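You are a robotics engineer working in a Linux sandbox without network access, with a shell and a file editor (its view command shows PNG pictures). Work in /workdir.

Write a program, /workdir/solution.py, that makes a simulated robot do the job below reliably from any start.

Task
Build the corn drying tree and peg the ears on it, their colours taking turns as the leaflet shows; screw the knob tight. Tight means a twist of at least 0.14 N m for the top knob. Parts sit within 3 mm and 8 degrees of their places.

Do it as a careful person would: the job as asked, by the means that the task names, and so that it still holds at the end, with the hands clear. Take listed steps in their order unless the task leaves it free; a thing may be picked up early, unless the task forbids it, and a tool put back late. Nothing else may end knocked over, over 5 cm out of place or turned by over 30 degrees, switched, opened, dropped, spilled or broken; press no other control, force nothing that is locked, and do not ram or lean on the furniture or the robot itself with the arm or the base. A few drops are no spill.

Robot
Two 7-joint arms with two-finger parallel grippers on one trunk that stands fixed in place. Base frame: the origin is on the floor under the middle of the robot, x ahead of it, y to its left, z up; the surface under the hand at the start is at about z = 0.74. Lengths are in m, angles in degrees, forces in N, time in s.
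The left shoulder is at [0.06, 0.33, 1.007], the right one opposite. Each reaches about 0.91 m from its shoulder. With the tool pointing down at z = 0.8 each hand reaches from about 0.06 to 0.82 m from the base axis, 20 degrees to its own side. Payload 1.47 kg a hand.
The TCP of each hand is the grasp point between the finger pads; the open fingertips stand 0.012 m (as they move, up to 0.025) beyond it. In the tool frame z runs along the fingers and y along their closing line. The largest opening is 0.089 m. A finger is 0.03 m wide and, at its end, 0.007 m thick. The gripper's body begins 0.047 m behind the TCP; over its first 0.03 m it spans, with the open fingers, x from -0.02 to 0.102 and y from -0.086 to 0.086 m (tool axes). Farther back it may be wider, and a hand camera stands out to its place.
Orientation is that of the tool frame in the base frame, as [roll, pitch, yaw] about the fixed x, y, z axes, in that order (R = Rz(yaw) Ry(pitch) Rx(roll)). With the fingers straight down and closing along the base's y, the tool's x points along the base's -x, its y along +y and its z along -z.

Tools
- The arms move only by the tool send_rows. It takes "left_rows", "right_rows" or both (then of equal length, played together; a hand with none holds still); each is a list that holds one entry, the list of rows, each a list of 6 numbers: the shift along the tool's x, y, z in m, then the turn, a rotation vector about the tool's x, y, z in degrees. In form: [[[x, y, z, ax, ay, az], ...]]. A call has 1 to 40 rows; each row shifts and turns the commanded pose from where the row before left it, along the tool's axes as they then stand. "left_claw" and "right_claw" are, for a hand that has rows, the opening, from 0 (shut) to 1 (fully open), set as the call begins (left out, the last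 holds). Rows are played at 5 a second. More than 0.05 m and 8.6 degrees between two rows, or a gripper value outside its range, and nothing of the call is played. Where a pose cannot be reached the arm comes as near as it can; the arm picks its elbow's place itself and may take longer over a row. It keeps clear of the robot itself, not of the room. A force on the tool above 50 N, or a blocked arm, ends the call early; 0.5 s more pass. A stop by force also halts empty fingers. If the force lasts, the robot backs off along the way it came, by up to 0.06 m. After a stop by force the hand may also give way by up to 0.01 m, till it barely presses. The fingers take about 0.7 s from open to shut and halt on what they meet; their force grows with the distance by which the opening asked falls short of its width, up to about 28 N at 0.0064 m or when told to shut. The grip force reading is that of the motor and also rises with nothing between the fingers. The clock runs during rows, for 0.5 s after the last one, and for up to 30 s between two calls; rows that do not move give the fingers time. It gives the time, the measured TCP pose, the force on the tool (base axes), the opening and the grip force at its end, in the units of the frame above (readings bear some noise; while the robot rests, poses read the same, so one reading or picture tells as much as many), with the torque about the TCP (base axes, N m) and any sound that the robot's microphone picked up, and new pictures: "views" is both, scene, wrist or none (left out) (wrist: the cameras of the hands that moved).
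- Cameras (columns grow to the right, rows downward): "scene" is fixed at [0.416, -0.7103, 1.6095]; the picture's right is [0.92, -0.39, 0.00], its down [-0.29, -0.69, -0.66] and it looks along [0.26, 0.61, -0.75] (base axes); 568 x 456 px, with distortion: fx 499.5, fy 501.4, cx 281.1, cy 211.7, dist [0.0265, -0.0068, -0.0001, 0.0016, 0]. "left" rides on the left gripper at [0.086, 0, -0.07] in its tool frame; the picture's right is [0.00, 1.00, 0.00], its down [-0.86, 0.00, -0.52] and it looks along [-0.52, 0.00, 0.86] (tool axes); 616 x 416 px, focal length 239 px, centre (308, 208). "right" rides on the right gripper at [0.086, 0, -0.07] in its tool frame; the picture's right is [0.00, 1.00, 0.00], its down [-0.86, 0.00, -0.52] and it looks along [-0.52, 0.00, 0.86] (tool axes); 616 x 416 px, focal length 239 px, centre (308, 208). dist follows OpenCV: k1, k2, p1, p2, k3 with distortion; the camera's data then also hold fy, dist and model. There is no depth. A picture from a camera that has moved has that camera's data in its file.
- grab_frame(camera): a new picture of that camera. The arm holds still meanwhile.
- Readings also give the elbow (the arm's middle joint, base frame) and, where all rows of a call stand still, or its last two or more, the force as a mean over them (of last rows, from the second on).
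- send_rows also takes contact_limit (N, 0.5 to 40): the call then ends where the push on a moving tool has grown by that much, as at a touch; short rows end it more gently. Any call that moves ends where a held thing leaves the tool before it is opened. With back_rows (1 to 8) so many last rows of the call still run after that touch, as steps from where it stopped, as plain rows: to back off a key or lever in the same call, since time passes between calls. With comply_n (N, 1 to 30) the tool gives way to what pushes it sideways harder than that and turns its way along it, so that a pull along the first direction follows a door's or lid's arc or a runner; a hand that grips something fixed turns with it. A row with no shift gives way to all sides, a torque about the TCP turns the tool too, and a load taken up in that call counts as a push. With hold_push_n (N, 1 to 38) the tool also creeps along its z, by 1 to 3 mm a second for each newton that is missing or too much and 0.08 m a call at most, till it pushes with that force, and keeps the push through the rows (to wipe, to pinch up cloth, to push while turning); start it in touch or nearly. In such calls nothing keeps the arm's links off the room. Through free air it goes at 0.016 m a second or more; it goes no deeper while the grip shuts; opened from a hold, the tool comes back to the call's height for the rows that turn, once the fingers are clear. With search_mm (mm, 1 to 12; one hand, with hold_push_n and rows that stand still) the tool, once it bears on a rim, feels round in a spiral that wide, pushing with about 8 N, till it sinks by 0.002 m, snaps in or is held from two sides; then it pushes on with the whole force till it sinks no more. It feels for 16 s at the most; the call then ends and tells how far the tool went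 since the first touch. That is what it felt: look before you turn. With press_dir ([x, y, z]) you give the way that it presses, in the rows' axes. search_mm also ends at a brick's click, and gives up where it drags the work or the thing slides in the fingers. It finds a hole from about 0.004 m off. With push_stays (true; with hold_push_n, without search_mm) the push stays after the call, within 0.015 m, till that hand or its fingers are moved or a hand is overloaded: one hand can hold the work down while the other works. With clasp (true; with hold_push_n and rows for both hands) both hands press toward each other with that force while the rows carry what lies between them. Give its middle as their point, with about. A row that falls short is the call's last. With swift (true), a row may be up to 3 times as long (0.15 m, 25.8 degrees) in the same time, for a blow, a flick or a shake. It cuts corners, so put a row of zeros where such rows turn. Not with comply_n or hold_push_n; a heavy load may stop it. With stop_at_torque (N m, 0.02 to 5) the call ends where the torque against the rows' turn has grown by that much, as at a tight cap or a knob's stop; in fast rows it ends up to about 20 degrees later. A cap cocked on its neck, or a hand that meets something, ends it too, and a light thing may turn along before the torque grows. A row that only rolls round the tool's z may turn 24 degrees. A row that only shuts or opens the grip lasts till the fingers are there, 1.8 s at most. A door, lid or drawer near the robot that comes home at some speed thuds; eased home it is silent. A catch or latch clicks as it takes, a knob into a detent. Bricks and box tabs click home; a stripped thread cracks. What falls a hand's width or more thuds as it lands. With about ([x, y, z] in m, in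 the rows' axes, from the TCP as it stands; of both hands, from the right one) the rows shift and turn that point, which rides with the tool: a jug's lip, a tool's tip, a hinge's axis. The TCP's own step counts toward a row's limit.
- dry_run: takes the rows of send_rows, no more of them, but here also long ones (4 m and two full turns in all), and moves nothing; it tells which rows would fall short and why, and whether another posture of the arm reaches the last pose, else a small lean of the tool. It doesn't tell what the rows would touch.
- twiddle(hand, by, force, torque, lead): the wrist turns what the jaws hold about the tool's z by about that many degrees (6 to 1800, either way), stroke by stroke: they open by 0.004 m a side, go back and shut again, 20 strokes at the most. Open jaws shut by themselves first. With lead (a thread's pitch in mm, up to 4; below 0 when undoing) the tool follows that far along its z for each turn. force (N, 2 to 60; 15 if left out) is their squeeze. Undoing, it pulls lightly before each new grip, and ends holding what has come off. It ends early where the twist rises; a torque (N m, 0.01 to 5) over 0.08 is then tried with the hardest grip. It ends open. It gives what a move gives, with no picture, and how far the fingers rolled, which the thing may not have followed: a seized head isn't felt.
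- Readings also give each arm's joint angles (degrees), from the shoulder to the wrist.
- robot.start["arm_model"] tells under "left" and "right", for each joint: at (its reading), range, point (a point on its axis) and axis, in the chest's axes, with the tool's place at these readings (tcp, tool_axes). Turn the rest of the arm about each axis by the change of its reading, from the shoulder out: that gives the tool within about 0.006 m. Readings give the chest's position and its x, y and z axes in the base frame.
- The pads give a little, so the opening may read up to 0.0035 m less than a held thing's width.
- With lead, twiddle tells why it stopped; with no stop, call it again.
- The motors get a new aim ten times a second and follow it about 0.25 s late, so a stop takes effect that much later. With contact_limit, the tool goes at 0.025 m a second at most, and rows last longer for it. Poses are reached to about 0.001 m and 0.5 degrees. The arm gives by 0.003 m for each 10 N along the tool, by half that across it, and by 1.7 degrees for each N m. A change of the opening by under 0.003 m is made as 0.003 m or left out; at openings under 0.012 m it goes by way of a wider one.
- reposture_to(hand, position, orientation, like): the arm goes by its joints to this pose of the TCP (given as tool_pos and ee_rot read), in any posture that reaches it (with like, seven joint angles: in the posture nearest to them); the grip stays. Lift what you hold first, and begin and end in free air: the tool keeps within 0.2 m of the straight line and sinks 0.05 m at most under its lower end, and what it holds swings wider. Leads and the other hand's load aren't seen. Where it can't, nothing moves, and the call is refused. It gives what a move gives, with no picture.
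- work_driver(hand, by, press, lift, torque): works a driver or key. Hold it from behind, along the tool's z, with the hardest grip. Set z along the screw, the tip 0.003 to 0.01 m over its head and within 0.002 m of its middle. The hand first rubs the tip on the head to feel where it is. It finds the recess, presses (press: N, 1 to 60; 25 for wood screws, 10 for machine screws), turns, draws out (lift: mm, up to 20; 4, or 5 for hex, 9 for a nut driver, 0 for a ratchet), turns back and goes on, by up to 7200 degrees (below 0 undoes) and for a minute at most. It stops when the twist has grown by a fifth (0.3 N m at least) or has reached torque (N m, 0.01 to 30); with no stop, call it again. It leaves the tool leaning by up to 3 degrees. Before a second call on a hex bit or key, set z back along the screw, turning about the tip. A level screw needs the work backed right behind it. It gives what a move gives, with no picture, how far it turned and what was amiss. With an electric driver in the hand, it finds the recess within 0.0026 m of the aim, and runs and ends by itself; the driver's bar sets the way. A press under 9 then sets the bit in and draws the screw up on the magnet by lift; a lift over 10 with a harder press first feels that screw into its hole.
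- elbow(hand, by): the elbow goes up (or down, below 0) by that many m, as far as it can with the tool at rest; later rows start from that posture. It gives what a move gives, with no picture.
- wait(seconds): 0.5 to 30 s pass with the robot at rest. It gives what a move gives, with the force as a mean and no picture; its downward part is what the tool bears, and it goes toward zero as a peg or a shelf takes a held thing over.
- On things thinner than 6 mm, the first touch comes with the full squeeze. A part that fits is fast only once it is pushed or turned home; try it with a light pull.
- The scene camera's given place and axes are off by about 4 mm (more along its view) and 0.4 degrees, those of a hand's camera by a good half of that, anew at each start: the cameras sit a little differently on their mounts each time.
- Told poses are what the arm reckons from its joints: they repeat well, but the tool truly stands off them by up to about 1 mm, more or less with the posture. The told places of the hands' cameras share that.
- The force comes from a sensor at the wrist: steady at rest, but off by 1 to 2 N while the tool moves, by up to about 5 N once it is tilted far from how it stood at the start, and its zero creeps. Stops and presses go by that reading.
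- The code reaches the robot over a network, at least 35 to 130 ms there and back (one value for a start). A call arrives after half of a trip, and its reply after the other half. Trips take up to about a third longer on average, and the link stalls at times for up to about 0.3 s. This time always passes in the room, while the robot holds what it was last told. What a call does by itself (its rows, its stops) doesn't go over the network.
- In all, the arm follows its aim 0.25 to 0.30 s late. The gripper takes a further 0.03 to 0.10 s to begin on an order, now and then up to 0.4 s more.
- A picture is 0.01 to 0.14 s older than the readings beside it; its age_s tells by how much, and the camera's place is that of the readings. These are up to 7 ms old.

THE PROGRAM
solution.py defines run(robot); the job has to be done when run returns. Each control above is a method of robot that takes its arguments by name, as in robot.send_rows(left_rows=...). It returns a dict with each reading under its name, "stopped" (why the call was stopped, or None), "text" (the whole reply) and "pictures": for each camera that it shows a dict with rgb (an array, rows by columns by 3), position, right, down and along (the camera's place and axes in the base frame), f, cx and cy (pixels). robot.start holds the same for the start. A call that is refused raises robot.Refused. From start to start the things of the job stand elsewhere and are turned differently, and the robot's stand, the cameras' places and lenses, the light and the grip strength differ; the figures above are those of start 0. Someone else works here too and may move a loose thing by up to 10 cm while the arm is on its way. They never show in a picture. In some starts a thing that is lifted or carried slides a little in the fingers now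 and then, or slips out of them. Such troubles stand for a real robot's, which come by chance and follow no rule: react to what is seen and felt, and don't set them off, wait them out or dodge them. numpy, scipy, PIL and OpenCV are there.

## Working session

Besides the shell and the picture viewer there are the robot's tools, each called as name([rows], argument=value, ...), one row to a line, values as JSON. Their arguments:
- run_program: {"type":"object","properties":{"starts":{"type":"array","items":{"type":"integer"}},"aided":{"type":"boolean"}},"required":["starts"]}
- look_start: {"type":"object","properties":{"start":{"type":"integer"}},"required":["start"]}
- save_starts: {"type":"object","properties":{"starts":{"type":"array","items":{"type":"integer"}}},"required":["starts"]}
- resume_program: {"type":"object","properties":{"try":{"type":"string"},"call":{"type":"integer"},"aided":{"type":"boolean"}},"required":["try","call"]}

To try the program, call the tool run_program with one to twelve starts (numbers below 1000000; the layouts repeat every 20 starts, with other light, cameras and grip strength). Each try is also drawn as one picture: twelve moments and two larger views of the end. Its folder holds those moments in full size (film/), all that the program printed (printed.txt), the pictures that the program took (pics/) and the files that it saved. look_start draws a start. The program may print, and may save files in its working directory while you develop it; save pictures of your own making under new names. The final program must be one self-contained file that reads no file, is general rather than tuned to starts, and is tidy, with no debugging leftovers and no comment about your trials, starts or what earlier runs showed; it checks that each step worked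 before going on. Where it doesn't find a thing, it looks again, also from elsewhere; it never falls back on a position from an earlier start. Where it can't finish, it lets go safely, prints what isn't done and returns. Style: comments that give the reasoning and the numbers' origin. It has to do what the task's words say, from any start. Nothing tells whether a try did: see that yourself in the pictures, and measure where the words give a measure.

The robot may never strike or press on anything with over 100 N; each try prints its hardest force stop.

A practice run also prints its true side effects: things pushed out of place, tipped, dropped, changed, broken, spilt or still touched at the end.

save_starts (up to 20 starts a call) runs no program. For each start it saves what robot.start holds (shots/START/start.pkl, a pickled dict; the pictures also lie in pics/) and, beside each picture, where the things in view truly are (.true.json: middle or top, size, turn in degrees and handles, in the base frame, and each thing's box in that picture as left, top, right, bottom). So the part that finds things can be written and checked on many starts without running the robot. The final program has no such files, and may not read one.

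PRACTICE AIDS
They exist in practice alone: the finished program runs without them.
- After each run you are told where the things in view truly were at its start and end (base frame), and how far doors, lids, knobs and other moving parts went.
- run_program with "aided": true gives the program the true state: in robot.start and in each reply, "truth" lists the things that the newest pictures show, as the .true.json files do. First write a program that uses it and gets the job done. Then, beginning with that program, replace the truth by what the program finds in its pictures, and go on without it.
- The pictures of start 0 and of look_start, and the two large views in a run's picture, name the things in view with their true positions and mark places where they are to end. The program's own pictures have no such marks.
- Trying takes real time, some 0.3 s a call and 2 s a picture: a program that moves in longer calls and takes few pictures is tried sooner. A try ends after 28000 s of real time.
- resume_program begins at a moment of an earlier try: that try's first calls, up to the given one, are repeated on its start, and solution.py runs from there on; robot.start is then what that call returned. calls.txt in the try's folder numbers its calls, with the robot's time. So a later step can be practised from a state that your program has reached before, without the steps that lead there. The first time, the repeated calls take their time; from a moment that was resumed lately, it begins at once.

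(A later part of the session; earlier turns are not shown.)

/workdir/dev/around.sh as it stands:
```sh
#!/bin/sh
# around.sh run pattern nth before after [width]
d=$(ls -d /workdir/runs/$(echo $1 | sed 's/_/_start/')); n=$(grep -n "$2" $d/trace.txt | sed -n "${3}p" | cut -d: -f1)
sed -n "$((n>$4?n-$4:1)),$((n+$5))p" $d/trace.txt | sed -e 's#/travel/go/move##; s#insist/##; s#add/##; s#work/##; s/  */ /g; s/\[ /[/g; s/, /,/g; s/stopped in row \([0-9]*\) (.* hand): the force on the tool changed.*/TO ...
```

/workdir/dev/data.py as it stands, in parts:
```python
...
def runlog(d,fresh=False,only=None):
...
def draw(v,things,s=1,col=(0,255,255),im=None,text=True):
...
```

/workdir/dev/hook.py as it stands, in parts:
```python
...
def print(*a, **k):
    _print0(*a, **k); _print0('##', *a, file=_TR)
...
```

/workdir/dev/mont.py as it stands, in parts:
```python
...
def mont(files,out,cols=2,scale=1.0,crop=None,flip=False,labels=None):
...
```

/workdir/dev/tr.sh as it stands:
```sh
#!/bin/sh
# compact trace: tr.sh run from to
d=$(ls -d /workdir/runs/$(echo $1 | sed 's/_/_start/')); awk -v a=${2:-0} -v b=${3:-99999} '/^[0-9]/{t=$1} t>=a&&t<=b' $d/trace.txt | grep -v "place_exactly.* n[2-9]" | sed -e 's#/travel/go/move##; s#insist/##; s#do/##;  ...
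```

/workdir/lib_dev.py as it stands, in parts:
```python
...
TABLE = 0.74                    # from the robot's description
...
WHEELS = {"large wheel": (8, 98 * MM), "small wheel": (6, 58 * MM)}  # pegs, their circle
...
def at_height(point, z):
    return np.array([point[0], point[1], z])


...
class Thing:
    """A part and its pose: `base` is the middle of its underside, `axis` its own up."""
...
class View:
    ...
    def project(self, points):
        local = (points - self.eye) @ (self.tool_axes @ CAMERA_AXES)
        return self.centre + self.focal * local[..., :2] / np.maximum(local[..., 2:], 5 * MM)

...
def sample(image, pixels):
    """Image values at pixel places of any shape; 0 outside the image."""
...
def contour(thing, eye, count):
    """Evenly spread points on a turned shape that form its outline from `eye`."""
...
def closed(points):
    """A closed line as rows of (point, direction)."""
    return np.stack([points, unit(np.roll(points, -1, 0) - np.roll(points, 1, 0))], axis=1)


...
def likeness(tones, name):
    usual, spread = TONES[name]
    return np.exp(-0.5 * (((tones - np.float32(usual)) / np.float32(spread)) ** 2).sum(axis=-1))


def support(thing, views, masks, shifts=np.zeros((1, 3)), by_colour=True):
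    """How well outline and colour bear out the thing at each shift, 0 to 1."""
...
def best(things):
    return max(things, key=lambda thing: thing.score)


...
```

```bash
cd /workdir && cat > dev/t17.py <<'E'
import sys,glob,re,collections
# per placement: heights of the stops relative to the release
C=collections.defaultdict(list)
for d in sorted(glob.glob(f'/workdir/runs/{sys.argv[1]}_start*')):
    z=[];name=None
    for l in open(d+'/trace.txt'):
        m=re.search(r'fit exactly (.*?) \[.* (\d+)\.\d? ?\] d',l)
        if m: name=m[1] if 'ear' not in m[1] else ('lower ear' if m[1][0] in 'yr' else 'upper ear')
        m=re.search(r'lower/feel \[.*?(\d+\.\d?) ?\] h',l)
        if m and 'stopped' in l: z.append(float(m[1]))
        m=re.search(r'put/set_opening \[.*?(\d+\.\d?) ?\] h',l)
        if m: C[name].append(sum(a-float(m[1])>2 for a in z));z=[]
for k,v in C.items(): print(k,sorted(collections.Counter(v).items()))
E
python3 dev/t17.py 008; grep -n "96.8 s\|95.4 s" runs/008_start25/calls.txt; grep -n "375.8 s" runs/008_start24/calls.txt; grep -h keep_elbow runs/008*/trace.txt | wc -l; grep -h -B1 keep_elbow runs/008_start{39,21,25}/trace.txt | sed 's/  */ /g; s/, /,/g' | grep -o "^[0-9.]* [lr]\| h-*[0-9]* t-*[0-9]*\| q\[[^]]*\] e\[[^]]*\]\|^--\|: joint [^(]*\|row [0-9]*: [^)]*" | tr '\n' ' ' | sed 's/ -- /\n/g' | cut -c1-220 | head -14
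```

```text
short spacer [(0, 5), (1, 4), (2, 3), (9, 6)]
large wheel [(0, 6), (1, 2), (2, 2), (4, 1)]
lower ear [(0, 78), (1, 2)]
long spacer [(0, 5), (1, 4), (2, 1)]
small wheel [(0, 7), (1, 3)]
washer [(0, 2), (1, 5), (2, 1), (5, 1), (7, 1)]
knob [(0, 6), (1, 1), (2, 1), (3, 2), (9, 1)]
upper ear [(0, 52), (1, 2)]
21:21 95.4 s elbow
22:22 96.8 s send_rows
175:175 496.8 s send_rows
144:144 375.8 s send_rows
72
69.4 r  h-25 t40  q[118,57,-77,131,38,26,48] e[-2,-8,115] 71.8 r  h-25 t40  q[72,16,-31,128,-57,35,114] e[12,-22,128]
81.2 r  h60 t40  q[-33,29,59,109,5,25,-48] e[22,-38,125] 82.4 r  h60 t40  q[-19,22,43,108,24,27,-61] e[21,-34,127]
99.3 r  h-60 t40  q[74,49,-72,131,27,18,50] e[17,-12,119] 101.4 r  h-60 t40  q[42,19,-44,128,-53,27,108] e[18,-27,127]
240.0 l  h-5 t24  q[27,61,-27,57,26,44,-2] e[32,22,111] 241.1 l  h-5 t24  q[25,60,-22,57,20,43,0] e[32,23,111]
101.0 l  h-0 t40  q[95,61,-80,94,56,40,9] e[9,6,114] 103.0 l  h-0 t40  q[66,28,-34,98,-20,27,54] e[16,18,124]
120.6 l  h0 t-0  q[50,-54,-37,139,-29,89,26] e[-5,51,121] 122.0 l  h-0 t-0  q[16,-41,-16,140,-10,80,5] e[-9,39,126]
222.2 r  h55 t12  q[33,60,37,58,-36,60,12] e[27,-15,112] 223.4 r  h55 t12  q[43,55,16,59,-14,56,3] e[25,-14,114]
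604.3 l  h25 t24  q[29,46,-31,85,15,34,24] e[28,24,118] 605.3 l  h25 t24  q[26,45,-27,85,10,33,28] e[29,24,118]
676.1 l  h45 t24  q[76,28,-63,128,6,27,58] e[14,19,126] 677.8 l  h45 t24  q[29,14,-16,126,-33,32,86] e[17,29,128]
94.0 l  h-0 t40  q[84,35,-56,100,7,26,37] e[12,14,123] 95.4 l  h-0 t40  q[59,25,-26,99,-28,29,59] e[17,20,125]
113.4 l  h-70 t41  q[-10,30,44,98,15,29,-57] e[24,32,124] 114.4 l  h-70 t41  q[-4,28,37,98,22,30,-61] e[24,31,125]
124.4 l  h-80 t41  q[-26,33,47,115,32,27,-95] e[25,38,123] 125.7 l  h-80 t41  q[-5,26,24,113,52,35,-107] e[23,32,125]
199.5 l  h-0 t40  q[96,50,-71,97,35,32,22] e[9,9,118] 201.2 l  h-0 t40  q[67,27,-32,98,-24,30,60] e[15,18,125]
228.8 l  h-60 t42  q[2,62,39,70,-12,22,-37] e[34,29,111] 230.0 l  h-60 t42  q[10,58,26,70,10,22,-50] e[32,26,112]
```

```bash
cd /workdir && cat > dev/t18.py <<'E'
import sys,glob,re
for d in sorted(glob.glob(f'/workdir/runs/{sys.argv[1]}_start*')):
    o={};q6=[]
    for l in open(d+'/trace.txt'):
        m=re.match(r'([\d.]+) (\w) (\S+) \[(.*?)\] h(\S+) t(\S+) .* q(\[.*?\]) e(\[.*?\])',l)
        if not m: continue
        q,e=eval(m[7]),eval(m[8]);k=next((k for k in('rest','look_around','pick','line_up') if k in m[3]),'other')
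        if m[2]=='l': o[k]=max(o.get(k,(0,)),(e[1],round(float(m[4].split()[0]))))
        q6.append((q[5],m[2],k,[round(float(a)) for a in m[4].split()],m[5],m[6]))
    print(d[-2:],' '.join(f'{k[:4]}:{v[0]}@{v[1]}' for k,v in o.items()),'| min q6',*min(q6))
E
python3 dev/t18.py 008; dev/tr.sh 008_22 55 71 140 | grep -v fit;  dev/tr.sh 008_31 140 176 140 | grep -v "fit\|look_ar" | tail -6
```

```text
t0 othe:36@429 rest:34@341 look:34@660 pick:38@625 line:26@585 | min q6 3 r other [584, -130, 820] 60 40
21 othe:29@576 rest:51@340 look:41@400 pick:35@813 line:24@694 | min q6 9 l other [639, -50, 823] 0 41
22 othe:42@476 rest:39@340 look:37@400 | min q6 -96 r look_around [533, -89, 1017] -2 12
24 othe:38@428 rest:53@342 look:36@399 pick:39@656 line:26@549 | min q6 9 l other [601, -60, 821] -0 41
25 othe:33@600 rest:43@340 look:39@400 pick:38@366 line:38@599 | min q6 4 r other [598, -67, 822] -10 40
26 othe:37@450 rest:34@340 look:34@660 pick:37@665 line:30@616 | min q6 11 l pick [351, 40, 849] 5 40
28 othe:47@442 rest:47@339 look:36@400 pick:40@348 line:24@458 | min q6 -2 r other [510, -110, 821] -10 40
30 othe:54@364 rest:49@339 look:38@400 pick:46@407 line:26@580 | min q6 11 l pick [407, 81, 848] -85 40
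31 othe:37@421 rest:31@340 look:35@661 | min q6 -91 r look_around [539, -70, 1030] 0 10
36 othe:42@449 rest:38@340 look:38@660 pick:37@772 line:25@572 | min q6 8 r other [657, -46, 820] 60 40
37 othe:34@440 look:39@400 rest:43@340 pick:34@419 line:23@660 | min q6 18 r other [629, -90, 819] 60 40
39 othe:42@361 look:41@400 rest:48@351 pick:32@462 line:21@595 | min q6 7 r other [650, -64, 823] 60 41
55.3 r line_up [565.8 -33.9 974. ] h-10 t40 w26.0 F[-0.2 0.1 -0.2] q[-10,11,50,116,-61,44,89] e[16,-31,129] PIC9 
56.7 r add/put/lower/feel [565.7 -32.6 957.2] h-10 t41 w26.0 F[-0.2 -0.4 0.2] q[-8,13,49,117,-66,43,94] e[16,-30,128] 
62.7 r add/put/lower/feel [565.5 -32.6 821.3] h-10 t41 w26.0 F[-0.6 0.1 0.3] q[0,30,40,118,-91,44,116] e[24,-30,124] 
63.7 r add/put/set_opening [565.6 -32.6 821.3] h-10 t41 w36.0 F[-0.7 0. 0.3] q[0,30,40,118,-91,44,116] e[24,-30,124] 
66.1 r add/put/withdraw/move [565.8 -32.5 962.9] h-10 t41 w36.0 F[0.1 0.1 -0.1] q[-9,13,50,117,-65,43,93] e[16,-31,128] PIC10 
70.2 r pick [435. -345.3 848.3] h46 t40 w42.0 F[0.5 -0.5 0.1] q[-49,14,14,142,-113,-40,39] e[15,-41,128] PIC11 
158.0 r add/slide_foot/withdraw/move [598.5 -108.5 961.7] h110 t40 w40.5 F[-0.4 -0.5 -0.2] q[-1,28,11,88,36,77,-113] e[24,-32,124] PIC22 
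164.8 r pick [445. -122.3 847.9] h-25 t40 w35.2 F[0.1 0.4 0.1] q[41,24,17,126,110,-51,-42] e[18,-21,125] PIC23 
169.0 r add/pick/feel [446.1 -122.4 771. ] h-25 t40 w35.2 F[0. 0.1 0.1] q[45,35,13,128,98,-48,-26] e[20,-17,122] 
170.0 r add/pick/set_opening [446.2 -122.4 771. ] h-25 t40 w25.3 F[-0.1 0. 0.4] q[45,35,13,128,98,-48,-26] e[20,-17,122] 
174.5 r line_up [593.9 -113.2 970.2] h59 t40 w25.3 F[-0.2 -0.1 -0.1] q[-32,81,112,92,97,-72,-175] e[33,-44,107] PIC24 
175.5 r travel/go/keep_elbow_up/command [593.8 -113. 970.4] h59 t40 w25.3 F[-0.1 0. -0.1] q[-32,81,112,92,97,-72,-175] e[33,-44,107] right h
```

```bash
cd /workdir && dev/around.sh 008_30 Mishap 1 5 0 130; dev/around.sh 008_30 Mishap 1 0 34 130 | grep "red ear\|yellow ear" | head -8; echo; dev/around.sh 008_30 Mishap 3 3 0 130; cat > dev/t19.py <<'E'
from data import *
# in-hand shifts over 2.5 mm or 3 degrees
for d in sorted(glob.glob(f'/workdir/runs/{sys.argv[1]}_start*')):
    o=[]
    for i,e in enumerate(pickle.load(open(d+'/log.pkl','rb'))):
        if 'line_up' not in e['who'] or not e['fits']: continue
        F=[(Thing(**a),Thing(**b)) for a,b in e['fits']];H=[f for f in F if f[1].name==F[0][1].name];h=max(H,key=lambda f:f[1].score)[1]
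        s=(h.middle-H[0][0].middle)*1000;a=np.degrees(np.arccos(min(1,h.axis@H[0][0].axis)))
        if (np.linalg.norm(s)>2.5 and h.kind!='short spacer') or a>3 or h.score<.6: o.append(f'{i}:{h.name} {s.round().astype(int)} {a:.0f}deg s{h.score:.2f}')
    print(d[-2:],*o,sep=' | ')
E
python3 dev/t19.py 008; grep -h -o "sound[^|]*\|heard[^|]*" runs/008*/trace.txt | sort | uniq -c
```

```text
281.2 l pick [402.1 -35. 865. ] h-45 t0 w35.2 F[-0.4 0.1 0.6] q[45,13,2,119,0,48,2] e[14,25,128] PIC38 
 fit place_exactly long spacer [403.7 -35.9 744. ] d[1.1 -0.3 0. ] ax[0. 0.] yaw0.0 s0.95 n1
285.0 l pick/feel [403.7 -35.8 801.5] h-45 t0 w35.2 F[-0.4 0. 0.6] q[44,20,2,121,-1,39,2] e[16,22,126] 
286.1 l pick/set_opening [403.7 -35.7 801.7] h-45 t0 w25.2 F[-0.5 0.2 0.8] q[44,20,2,121,-1,39,2] e[16,22,127] 
287.8 l line_up [428.4 -29.1 893.9] h-43 t0 w0.0 F[-0.6 0.5 0.4] q[42,13,2,113,0,54,1] e[15,25,128] PIC39 stopped in row 4 (left h
## Mishap: the left hand was stopped: stopped in row 4 (left hand): the held thing left the tool; the commanded pose is now the me

652.9 l put/withdraw/move [634.9 52.8 979.7] h10 t-0 w40.8 F[-0.1 0. 0.4] q[25,36,2,65,-1,80,36] e[25,24,122] PIC73 
 fit track small wheel [591.7 14.7 863.3] d[-0.4 -0.7 0.3] ax[0.8 0.3] yaw42.2 s0.91 n1
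 fit confirm purple ear [635. 53.2 871.8] d[0.2 -0.4 1.2] ax[0. 0.4] yaw0.0 s0.78 n1
## Mishap: the purple ear is not seen in its seat
t0
21 | 73:purple ear [ 0  1 -4] 2deg s0.81
22
24 | 82:cream ear [2 0 2] 1deg s0.78
25
26
28 | 49:knob [0 0 1] 4deg s0.94
30 | 47:long spacer [ -1   0 -15] 1deg s0.83 | 61:washer [-1 -1  0] 9deg s0.87 | 63:washer [1 0 2] 13deg s0.90 | 93:cream ear [ 1 -1  2] 1deg s0.69
31
36
37 | 48:washer [-2 -1 -2] 1deg s0.77
39
```

```bash
cd /workdir && dev/tr.sh 008_30 288 470 120 | grep "long spacer\|washer\|lower/feel\|##" | cut -c1-105 | head -40
```

```text
 fit confirm long spacer [595. 16.4 801. ] d[3. -0.1 -2. ] ax[-3. -0.8] yaw10.3 s0.42 n6
 fit place_exactly long spacer [404.1 -34.2 744. ] d[0.6 0.3 0. ] ax[0. 0.] yaw0.0 s0.96 n1
 fit exactly long spacer [594.3 17.5 942.6] d[2.5 1.8 0.3] ax[-2.1 -2.4] yaw-15.2 s0.46 n1
 fit exactly long spacer [590.1 15.8 927.6] d[0.1 1.2 0.4] ax[0.4 -1.3] yaw-15.2 s0.83 n1
327.2 r add/put/lower/feel [593.6 16.8 994.8] h30 t-0 w25.2 F[-0.1 -0.4 0. ] q[42,36,-16,63,9,82,-2] e[23
333.3 r add/put/lower/feel [593. 17.1 873.3] h30 t-0 w25.2 F[-0.1 -0.6 0.1] q[44,39,-16,79,11,64,-3] e[23
 fit confirm long spacer [592. 16.4 802.8] d[0.3 -0.7 -0.2] ax[0.6 0.3] yaw10.4 s0.75 n1
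## Mishap: the fingers did not close on the small wheel
385.8 r add/put/lower/feel [590.9 16.5 955.6] h26 t0 w30.8 F[0. -0.2 -0.3] q[50,36,-25,71,15,75,-1] e[21,
389.2 r add/put/lower/feel [591.4 16.7 898.1] h26 t0 w30.8 F[0.1 -0.4 0.5] q[50,38,-24,78,15,67,-1] e[22,
 fit place_exactly washer [404.6 21.7 744. ] d[0.1 0.4 0. ] ax[0. 0.] yaw0.0 s0.74 n1
 fit exactly washer [590. 15.9 940.1] d[-1.2 -0.7 -1.5] ax[-1.1 -0.6] yaw-24.7 s0.85 n1
405.4 r add/put/lower/feel [593.7 17.9 949. ] h30 t-1 w24.0 F[0. -0.2 0.2] q[47,38,-22,68,14,78,-4] e[22,
406.8 r add/put/lower/feel [593.9 17.8 938.5] h30 t-1 w24.0 F[-0.2 -0.4 0.1] q[47,38,-22,70,14,76,-4] e[2
408.0 r add/put/lower/feel [594.1 17.7 938.1] h30 t-1 w24.0 F[0.1 -0.5 -0.2] q[47,38,-22,70,14,76,-4] e[2
409.4 r add/put/lower/feel [593.3 17. 929.1] h30 t-2 w23.6 F[1.2 -0.2 -0.9] q[47,38,-22,71,14,74,-4] e[22
 fit exactly washer [591.9 17.7 944.4] d[-0.3 -0.3 1.3] ax[2.5 1.8] yaw-24.8 s0.75 n1
 fit exactly washer [590.3 16.7 943. ] d[-0.5 -0.4 -1.1] ax[7.7 5.3] yaw-25.0 s0.87 n1
 fit exactly washer [590.8 16.7 942. ] d[-0.5 -0.3 -0.6] ax[1.1 0.9] yaw-25.3 s0.91 n1
416.8 r add/put/lower/feel [591.8 17.6 950.7] h30 t9 w23.6 F[0. -0.4 0. ] q[51,28,-22,87,12,58,-4] e[19,-
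418.2 r add/put/lower/feel [592. 17.9 939.5] h30 t9 w23.6 F[0.1 -0.4 0.1] q[51,28,-22,88,12,57,-4] e[19,-
419.4 r add/put/lower/feel [592. 17.8 939.5] h30 t9 w23.6 F[0.2 -0.4 0.2] q[51,28,-22,88,12,56,-4] e[19,-
420.7 r add/put/lower/feel [592. 17.9 938.4] h30 t10 w23.2 F[0.2 -0.2 0. ] q[51,28,-22,89,12,55,-4] e[19,
 fit exactly washer [592.3 16.3 944.8] d[0.5 0.4 2.3] ax[2.8 2.3] yaw-25.8 s0.73 n1
 fit exactly washer [591.4 15.8 944.4] d[1.3 0.9 1.9] ax[11.3 7. ] yaw-26.3 s0.90 n1
 fit exactly washer [591.5 16.6 941.8] d[0.2 0.1 0.3] ax[-0.5 0.3] yaw-26.5 s0.99 n1
427.9 r add/put/lower/feel [586.8 13.8 946.7] h30 t21 w23.2 F[0.2 -0.5 0.2] q[53,19,-22,104,10,37,-3] e[1
429.9 r add/put/lower/feel [587. 13.6 922.6] h30 t21 w23.2 F[0. -0.3 0.1] q[52,21,-21,106,11,34,-4] e[17,
431.3 r add/put/lower/feel [587. 13.8 917. ] h30 t21 w23.2 F[-0.2 -0.5 0.9] q[52,21,-20,107,11,33,-4] e[1
 fit confirm washer [592. 16.2 888.4] d[0.1 -0.5 -0.6] ax[1.2 0.4] yaw10.7 s0.84 n1
451.7 l add/put/lower/feel [592.6 15.6 955.9] h-30 t0 w30.0 F[-0.1 0.9 -0.3] q[25,30,8,78,-4,72,3] e[23,2
453.4 l add/put/lower/feel [592.8 15.5 940.7] h-30 t0 w30.0 F[-0.3 0.7 0.8] q[25,31,8,80,-4,70,3] e[23,24
```

```bash
cd /workdir && cat > dev/t20.py <<'E'
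from data import *
ims=[];lab=[]
for d,i in(('24',49),('25',90),('28',48),('30',60),('37',48),('30',47)):
    v=runlog('008_start'+d,only=[i])[i];F=[Thing(**b) for _,b in v.e['fits']];h=best(F[:-1]);rod=Thing('rod',at_height(F[-1].middle,TABLE))
    v.rgb=(255*(v.rgb/255)**0.75).astype(np.uint8);s=5
    im=draw(v,[h],s,text=False);im=draw(v,[closed(contour(rod,v.eye,150))],s,(255,0,255),im)
    c=(v.project((h.middle+at_height(rod.base,.91))/2)*s).astype(int);ims.append(np.pad(im,((900,900),(900,900),(0,0)))[c[1]+900-330:c[1]+900+330,c[0]+900-150:c[0]+900+150]);lab.append(f'{d}:{i}')
mont(ims,'/workdir/v/a.png',6,1,labels=lab)
E
python3 dev/t20.py
```

```text
(no output)
```

View /workdir/v/a.png

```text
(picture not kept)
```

```bash
cd /workdir && cat > solution.py <<'E'
import numpy as np
from scipy.spatial.transform import Rotation as Ro
np.set_printoptions(precision=1,suppress=True)
def run(robot):
    S='right';st=[robot.start]
    P=lambda:np.array(st[0][S+'_tool_pos'])*1000
    A=lambda:Ro.from_euler('xyz',st[0][S+'_ee_rot'],degrees=True).as_matrix()
    F=lambda:np.array(st[0][S+'_force'])
    A0=A();p0=np.array([605.5,-59,950.]);Z=[0.]*6
    def rows(r,**k): st[0]=robot.send_rows(right_rows=[[[float(x) for x in a] for a in r]],**k)
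    def by(d,n=1,still=0,**k): rows([[*(np.array(d)/1000/n@A()),0,0,0]]*n+[Z]*still,**k)
    def to(p):
        by([0,0,p[2]-P()[2]],2,1);rows([[*((p-P())/1000@A()),*Ro.from_matrix(A().T@A0).as_rotvec(degrees=True)],Z,Z,Z])
    def say(t,t0): print(' ',t,P()-p0,'dF',F()-f0,'rot',Ro.from_matrix(A()@A0.T).as_rotvec(degrees=True),f"{st[0]['time']-t0:.1f}s",(st[0]['stopped'] or '')[:60], [l[:100] for l in st[0]['text'].split('\n') if not l.startswith(('time','left','right','chest','stopped'))])
    for off in([0,0],[-1,-3],[1.5,-1],[-2.5,0]):
        print(off);p=p0+[*off,0]
        to(p);f0=F();t0=st[0]['time'];by([0,0,-14],3,contact_limit=2);say('touch',t0)
        for k in range(3):
            by([0,0,-1.2],1,3);say('lean',t0);d=F()-f0
            if P()[2]<941.5: break
            s=d[:2]/max(np.linalg.norm(d[:2]),.5)*.8;by([*s,.8]);by([0,0,-10],2,contact_limit=2);say('touch',t0)
            if P()[2]<941.5: break
        to(p);f0=F();t0=st[0]['time'];by([0,0,-14],14,contact_limit=6,comply_n=1);say('comply',t0)
        to(p);f0=F();t0=st[0]['time'];rows([Z]*4,hold_push_n=3,search_mm=3);say('search',t0)
E
```

```text
(no output)
```

resume_program(try="008_start24", call=144)

```text
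start 24: the program ran to its end; ended at 478 s after 61 calls; force stops 0; side effects: tree knob is still touched; picture: runs/009_start24/film.png
truly, at the start (base frame, m): drying tree foot middle [0.606, -0.059, 0.827], turned -2.0 degrees; short spacer middle [0.41, 0.032, 0.754], turned -93.0 degrees; large peg wheel middle [0.488, -0.319, 0.758], turned -93.0 degrees; yellow corn ear middle [0.657, 0.271, 0.776], turned 18.0 degrees; red corn ear middle [0.437, 0.429, 0.772], turned -17.0 degrees; yellow corn ear middle [0.668, 0.361, 0.776], turned -62.0 degrees; red corn ear middle [0.489, 0.398, 0.772], turned 91.0 degrees; yellow corn ear middle [0.415, 0.204, 0.776], turned -90.0 degrees; red corn ear middle [0.545, 0.27, 0.776], turned -90.0 degrees; yellow corn ear middle [0.548, 0.427, 0.772], turned -70.0 degrees; red corn ear middle [0.545, 0.204, 0.776], turned -90.0 degrees; long spacer middle [0.405, -0.081, 0.774], turned -93.0 degrees; small peg wheel middle [0.67, -0.329, 0.758], turned -93.0 degrees; purple corn ear middle [0.73, 0.279, 0.772], turned 141.0 degrees; cream corn ear middle [0.545, 0.336, 0.776], turned -90.0 degrees; purple corn ear middle [0.4, 0.297, 0.776], turned 73.0 degrees
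truly, at the end (base frame, m): drying tree foot middle [0.606, -0.059, 0.827], turned -2.0 degrees; short spacer middle [0.605, -0.058, 0.767], turned 3.0 degrees; large peg wheel middle [0.605, -0.058, 0.791], turned -56.0 degrees; yellow corn ear middle [0.659, -0.14, 0.817], turned 78.0 degrees; red corn ear middle [0.625, 0.038, 0.817], turned -54.0 degrees; yellow corn ear middle [0.687, -0.004, 0.817], turned -96.0 degrees; red corn ear middle [0.586, -0.154, 0.817], turned 90.0 degrees; yellow corn ear middle [0.551, 0.023, 0.817], turned -107.0 degrees; red corn ear middle [0.701, -0.078, 0.817], turned -43.0 degrees; yellow corn ear middle [0.523, -0.112, 0.817], turned -136.0 degrees; red corn ear middle [0.509, -0.039, 0.817], turned -115.0 degrees; long spacer middle [0.605, -0.059, 0.833], turned -103.0 degrees; small peg wheel middle [0.606, -0.058, 0.877], turned -86.0 degrees; purple corn ear middle [0.73, 0.279, 0.772], turned 141.0 degrees; cream corn ear middle [0.544, 0.336, 0.776], turned -90.0 degrees; purple corn ear middle [0.399, 0.298, 0.776], turned 73.0 degrees
t [-0.1 -0.1  0.2] 8.8s  []
  touch [-0.1 -2.3 -3.4] dF [0. 0. 1.] rot [-0.1  0.   0.2] 10.5s stopped in row 2 (right hand): the force on the tool changed []
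  comply [-0.5 -3.2 -3.3] dF [-0.4 -0.3  1. ] rot [-0.1  0.  -0.3] 2.4s stopped in row 10 (right hand): the force on the tool change []
  search [ -0.1   0.3 -10.4] dF [0.  0.4 0.7] rot [0.1 0.1 0.2] 6.1s stopped in row 4 (right hand): it sank and bears again, or i ['the right tool went since the first touch: [0.0003, 0.0034, -0.0069]']
[1.5, -1]
  touch [ 1.1 -0.8 -4.3] dF [-0.5  0.   0. ] rot [0.1 0.2 0.2] 1.2s stopped in row 3 (right hand): the force on the tool changed []
  lean [ 1.2 -0.7 -4.3] dF [0.  0.3 2. ] rot [0.2 0.1 0.2] 2.6s  []
  touch [ 0.8 -0.7 -4.6] dF [-0.1  0.1  0.5] rot [0.1 0.1 0.2] 4.3s stopped in row 2 (right hand): the force on the tool changed []
  lean [ 1.  -0.5 -4.6] dF [-2.3  0.   2. ] rot [0.1 0.2 0.3] 5.7s  []
  touch [ 0.8 -0.6 -4.6] dF [-0.7 -0.1  0.5] rot [0.  0.1 0.2] 7.4s stopped in row 2 (right hand): the force on the tool changed []
  lean [ 0.8 -0.5 -4.8] dF [-0.3  0.3  2.3] rot [0.2 0.1 0.2] 8.8s  []
  touch [ 0.3 -0.6 -5.2] dF [-0.5  0.3  0.3] rot [0.1 0.2 0.2] 10.5s stopped in row 2 (right hand): the force on the tool changed []
  comply [ 2.1 -0.9 -3.6] dF [-0.4 -0.9  0.8] rot [ 0.   0.1 -0.3] 2.4s stopped in row 10 (right hand): the force on the tool change []
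  search [ -0.4   0.4 -10.2] dF [-0.1  0.7  1.2] rot [ 0.3 -0.1  0.3] 8.1s stopped in row 4 (right hand): it sank and bears again, or i ['the right tool went since the first touch: [-0.0027, 0.0012, -0.0069]']
[-2.5, 0]
  touch [-1.7 -0.1 -4.7] dF [0.3 0.2 0. ] rot [ 0.2 -0.1  0.2] 1.1s stopped in row 3 (right hand): the force on the tool changed []
  lean [-2.   0.1 -4.5] dF [ 2.3 -0.3  2.4] rot [ 0.2 -0.3  0.2] 2.5s  []
  touch [-0.9  0.2 -6.2] dF [ 2.8  0.4 -1.6] rot [ 0.2 -0.2  0.2] 4.3s stopped in row 2 (right hand): the force on the tool changed []
  lean [-0.9 -0.1 -6.2] dF [ 2.4  1.2 -0.3] rot [ 0.3 -0.2  0.3] 5.7s  []
  touch [ -0.2   0.6 -10.5] dF [-0.1  0.2 -0.1] rot [ 0.3 -0.1  0.2] 7.6s stopped in row 2 (right hand): the force on the tool changed []
  comply [ -0.3   0.3 -10.5] dF [1.7 0.5 0.4] rot [-0.1  0.  -0.3] 2.9s stopped in row 12 (right hand): the force on the tool change []
  search [ -0.6   0.5 -10.4] dF [ 0.5 -0.4  1. ] rot [ 0.2 -0.2 -0.3] 4.6s stopped in row 4 (right hand): it sank and bears again, or i ['the right tool went since the first touch: [0.0013, 0.0004, -0.0056]']
```

```bash
cd /workdir; cat > dev/t21.py <<'E'
from data import *
import collections
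S=collections.defaultdict(list)
for d in sorted(glob.glob(f'/workdir/runs/{sys.argv[1]}_start*')):
    log=pickle.load(open(d+'/log.pkl','rb'))
    for i,e in enumerate(log):
        if not e['fits'] or not('pick' in e['who'] or 'put/withdraw' in e['who']): continue
        t=Thing(**e['fits'][-1][1])
        if t.kind in WHEELS or t.kind=='foot' or (t.kind!='ear' and 'pick' not in e['who']): continue
        v=runlog(d,only=[i])[i];px=v.project(t.middle+0.6*(contour(t,v.eye,12)-t.middle));T=sample(v.tones,px)
        o=support(t,[v],[v.clear],by_colour=False)[0];c=likeness(T,t.name).mean()
        if t.score<.6 or o<.5 or c<.3: print(d[-2:],i,e['who'][:4],t.name,f's{t.score:.2f} o{o:.2f} c{c:.2f}',np.median(T,0).round(2))
        if t.score>.5:S[t.name].append([*np.median(T,0),c,o])
for k,a in S.items(): a=np.array(a);print(k,len(a),'mean',a.mean(0).round(2),'sd',a.std(0).round(2)[:3],'min',a.min(0).round(2)[3:])
E
python3 dev/t21.py 008
```

```text
t0 83 add/ purple ear s0.78 o0.74 c0.27 [-0.98 -0.12 -0.68]
21 24 pick yellow ear s0.92 o0.90 c0.28 [-0.55  0.2   0.62]
21 32 add/ yellow ear s0.87 o0.84 c0.29 [-0.3   0.23  0.75]
21 36 pick red ear s0.95 o0.85 c0.26 [-0.85  0.68 -0.08]
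21 59 pick purple ear s0.90 o0.84 c0.15 [-0.98 -0.2  -0.59]
21 72 pick purple ear s1.00 o0.90 c0.21 [-0.68 -0.28 -0.6 ]
21 77 add/ cream ear s0.90 o0.75 c0.24 [-0.33 -0.15 -0.06]
21 78 pick cream ear s0.88 o0.69 c0.25 [-0.2  -0.17 -0.05]
24 65 pick purple ear s0.76 o0.78 c0.29 [-1.02 -0.03 -0.67]
24 71 pick purple ear s0.93 o0.74 c0.17 [-1.19 -0.34 -0.61]
25 65 pick yellow ear s0.95 o0.91 c0.25 [-0.46  0.1   0.49]
25 77 pick red ear s0.95 o0.84 c0.21 [-0.83  0.24 -0.27]
25 95 pick purple ear s0.95 o0.83 c0.23 [-0.93 -0.21 -0.62]
25 98 pick purple ear s0.90 o0.79 c0.29 [-1.   -0.33 -0.68]
25 101 pick purple ear s0.79 o0.69 c0.17 [-1.23 -0.28 -0.63]
25 108 pick purple ear s0.76 o0.62 c0.13 [-1.24 -0.21 -0.53]
25 115 pick purple ear s0.78 o0.65 c0.13 [-1.02 -0.19 -0.56]
25 125 pick cream ear s0.75 o0.64 c0.24 [-0.23 -0.17 -0.02]
26 50 pick red ear s0.96 o0.90 c0.29 [-0.69  0.24 -0.25]
26 67 pick purple ear s0.86 o0.83 c0.24 [-1.01 -0.09 -0.63]
26 69 add/ purple ear s0.84 o0.71 c0.24 [-0.93 -0.1  -0.61]
26 76 pick cream ear s0.88 o0.78 c0.19 [-0.29 -0.14  0.01]
28 35 pick red ear s0.84 o0.87 c0.29 [-0.79  0.28 -0.24]
30 71 pick purple ear s0.82 o0.77 c0.27 [-1.14 -0.05 -0.69]
30 73 add/ purple ear s0.78 o0.74 c0.15 [-0.98 -0.07 -0.58]
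30 80 pick purple ear s0.96 o0.86 c0.30 [-0.95 -0.29 -0.68]
30 86 pick cream ear s0.80 o0.76 c0.25 [-0.26 -0.19 -0.04]
30 89 pick cream ear s0.84 o0.75 c0.23 [-0.23 -0.21 -0.01]
37 26 pick yellow ear s0.91 o0.90 c0.21 [-0.29 -0.06  0.35]
37 29 pick red ear s0.95 o0.86 c0.27 [-0.66  0.33 -0.28]
37 38 pick red ear s0.85 o0.86 c0.28 [-0.74  0.31 -0.21]
37 55 pick purple ear s0.92 o0.85 c0.14 [-0.69 -0.4  -0.61]
37 65 pick purple ear s0.91 o0.82 c0.22 [-0.7  -0.3  -0.63]
37 68 pick purple ear s0.97 o0.81 c0.22 [-0.81 -0.33 -0.68]
39 19 add/ yellow ear s0.84 o0.87 c0.30 [-0.01  0.05  1.06]
39 57 add/ purple ear s0.86 o0.74 c0.29 [-0.71 -0.16 -0.66]
39 61 pick purple ear s0.97 o0.86 c0.25 [-0.87 -0.26 -0.64]
short spacer 18 mean [-0.35 -0.1  -0.31  0.71  0.85] sd [0.06 0.03 0.03] min [0.56 0.68]
yellow ear 80 mean [-0.25  0.11  0.72  0.47  0.84] sd [0.16 0.07 0.14] min [0.21 0.72]
red ear 80 mean [-0.67  0.7  -0.2   0.5   0.85] sd [0.14 0.21 0.07] min [0.21 0.76]
long spacer 11 mean [-0.92 -0.13 -0.13  0.45  0.85] sd [0.1  0.06 0.06] min [0.37 0.8 ]
washer 10 mean [ 0.09 -0.08  0.77  0.62  0.88] sd [0.3  0.13 0.16] min [0.38 0.84]
knob 11 mean [-0.84 -0.43 -0.44  0.59  0.86] sd [0.17 0.02 0.03] min [0.43 0.73]
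purple ear 60 mean [-0.83 -0.19 -0.75  0.39  0.8 ] sd [0.18 0.09 0.12] min [0.13 0.62]
cream ear 55 mean [-0.12 -0.28 -0.12  0.54  0.75] sd [0.19 0.06 0.05] min [0.19 0.51]
```

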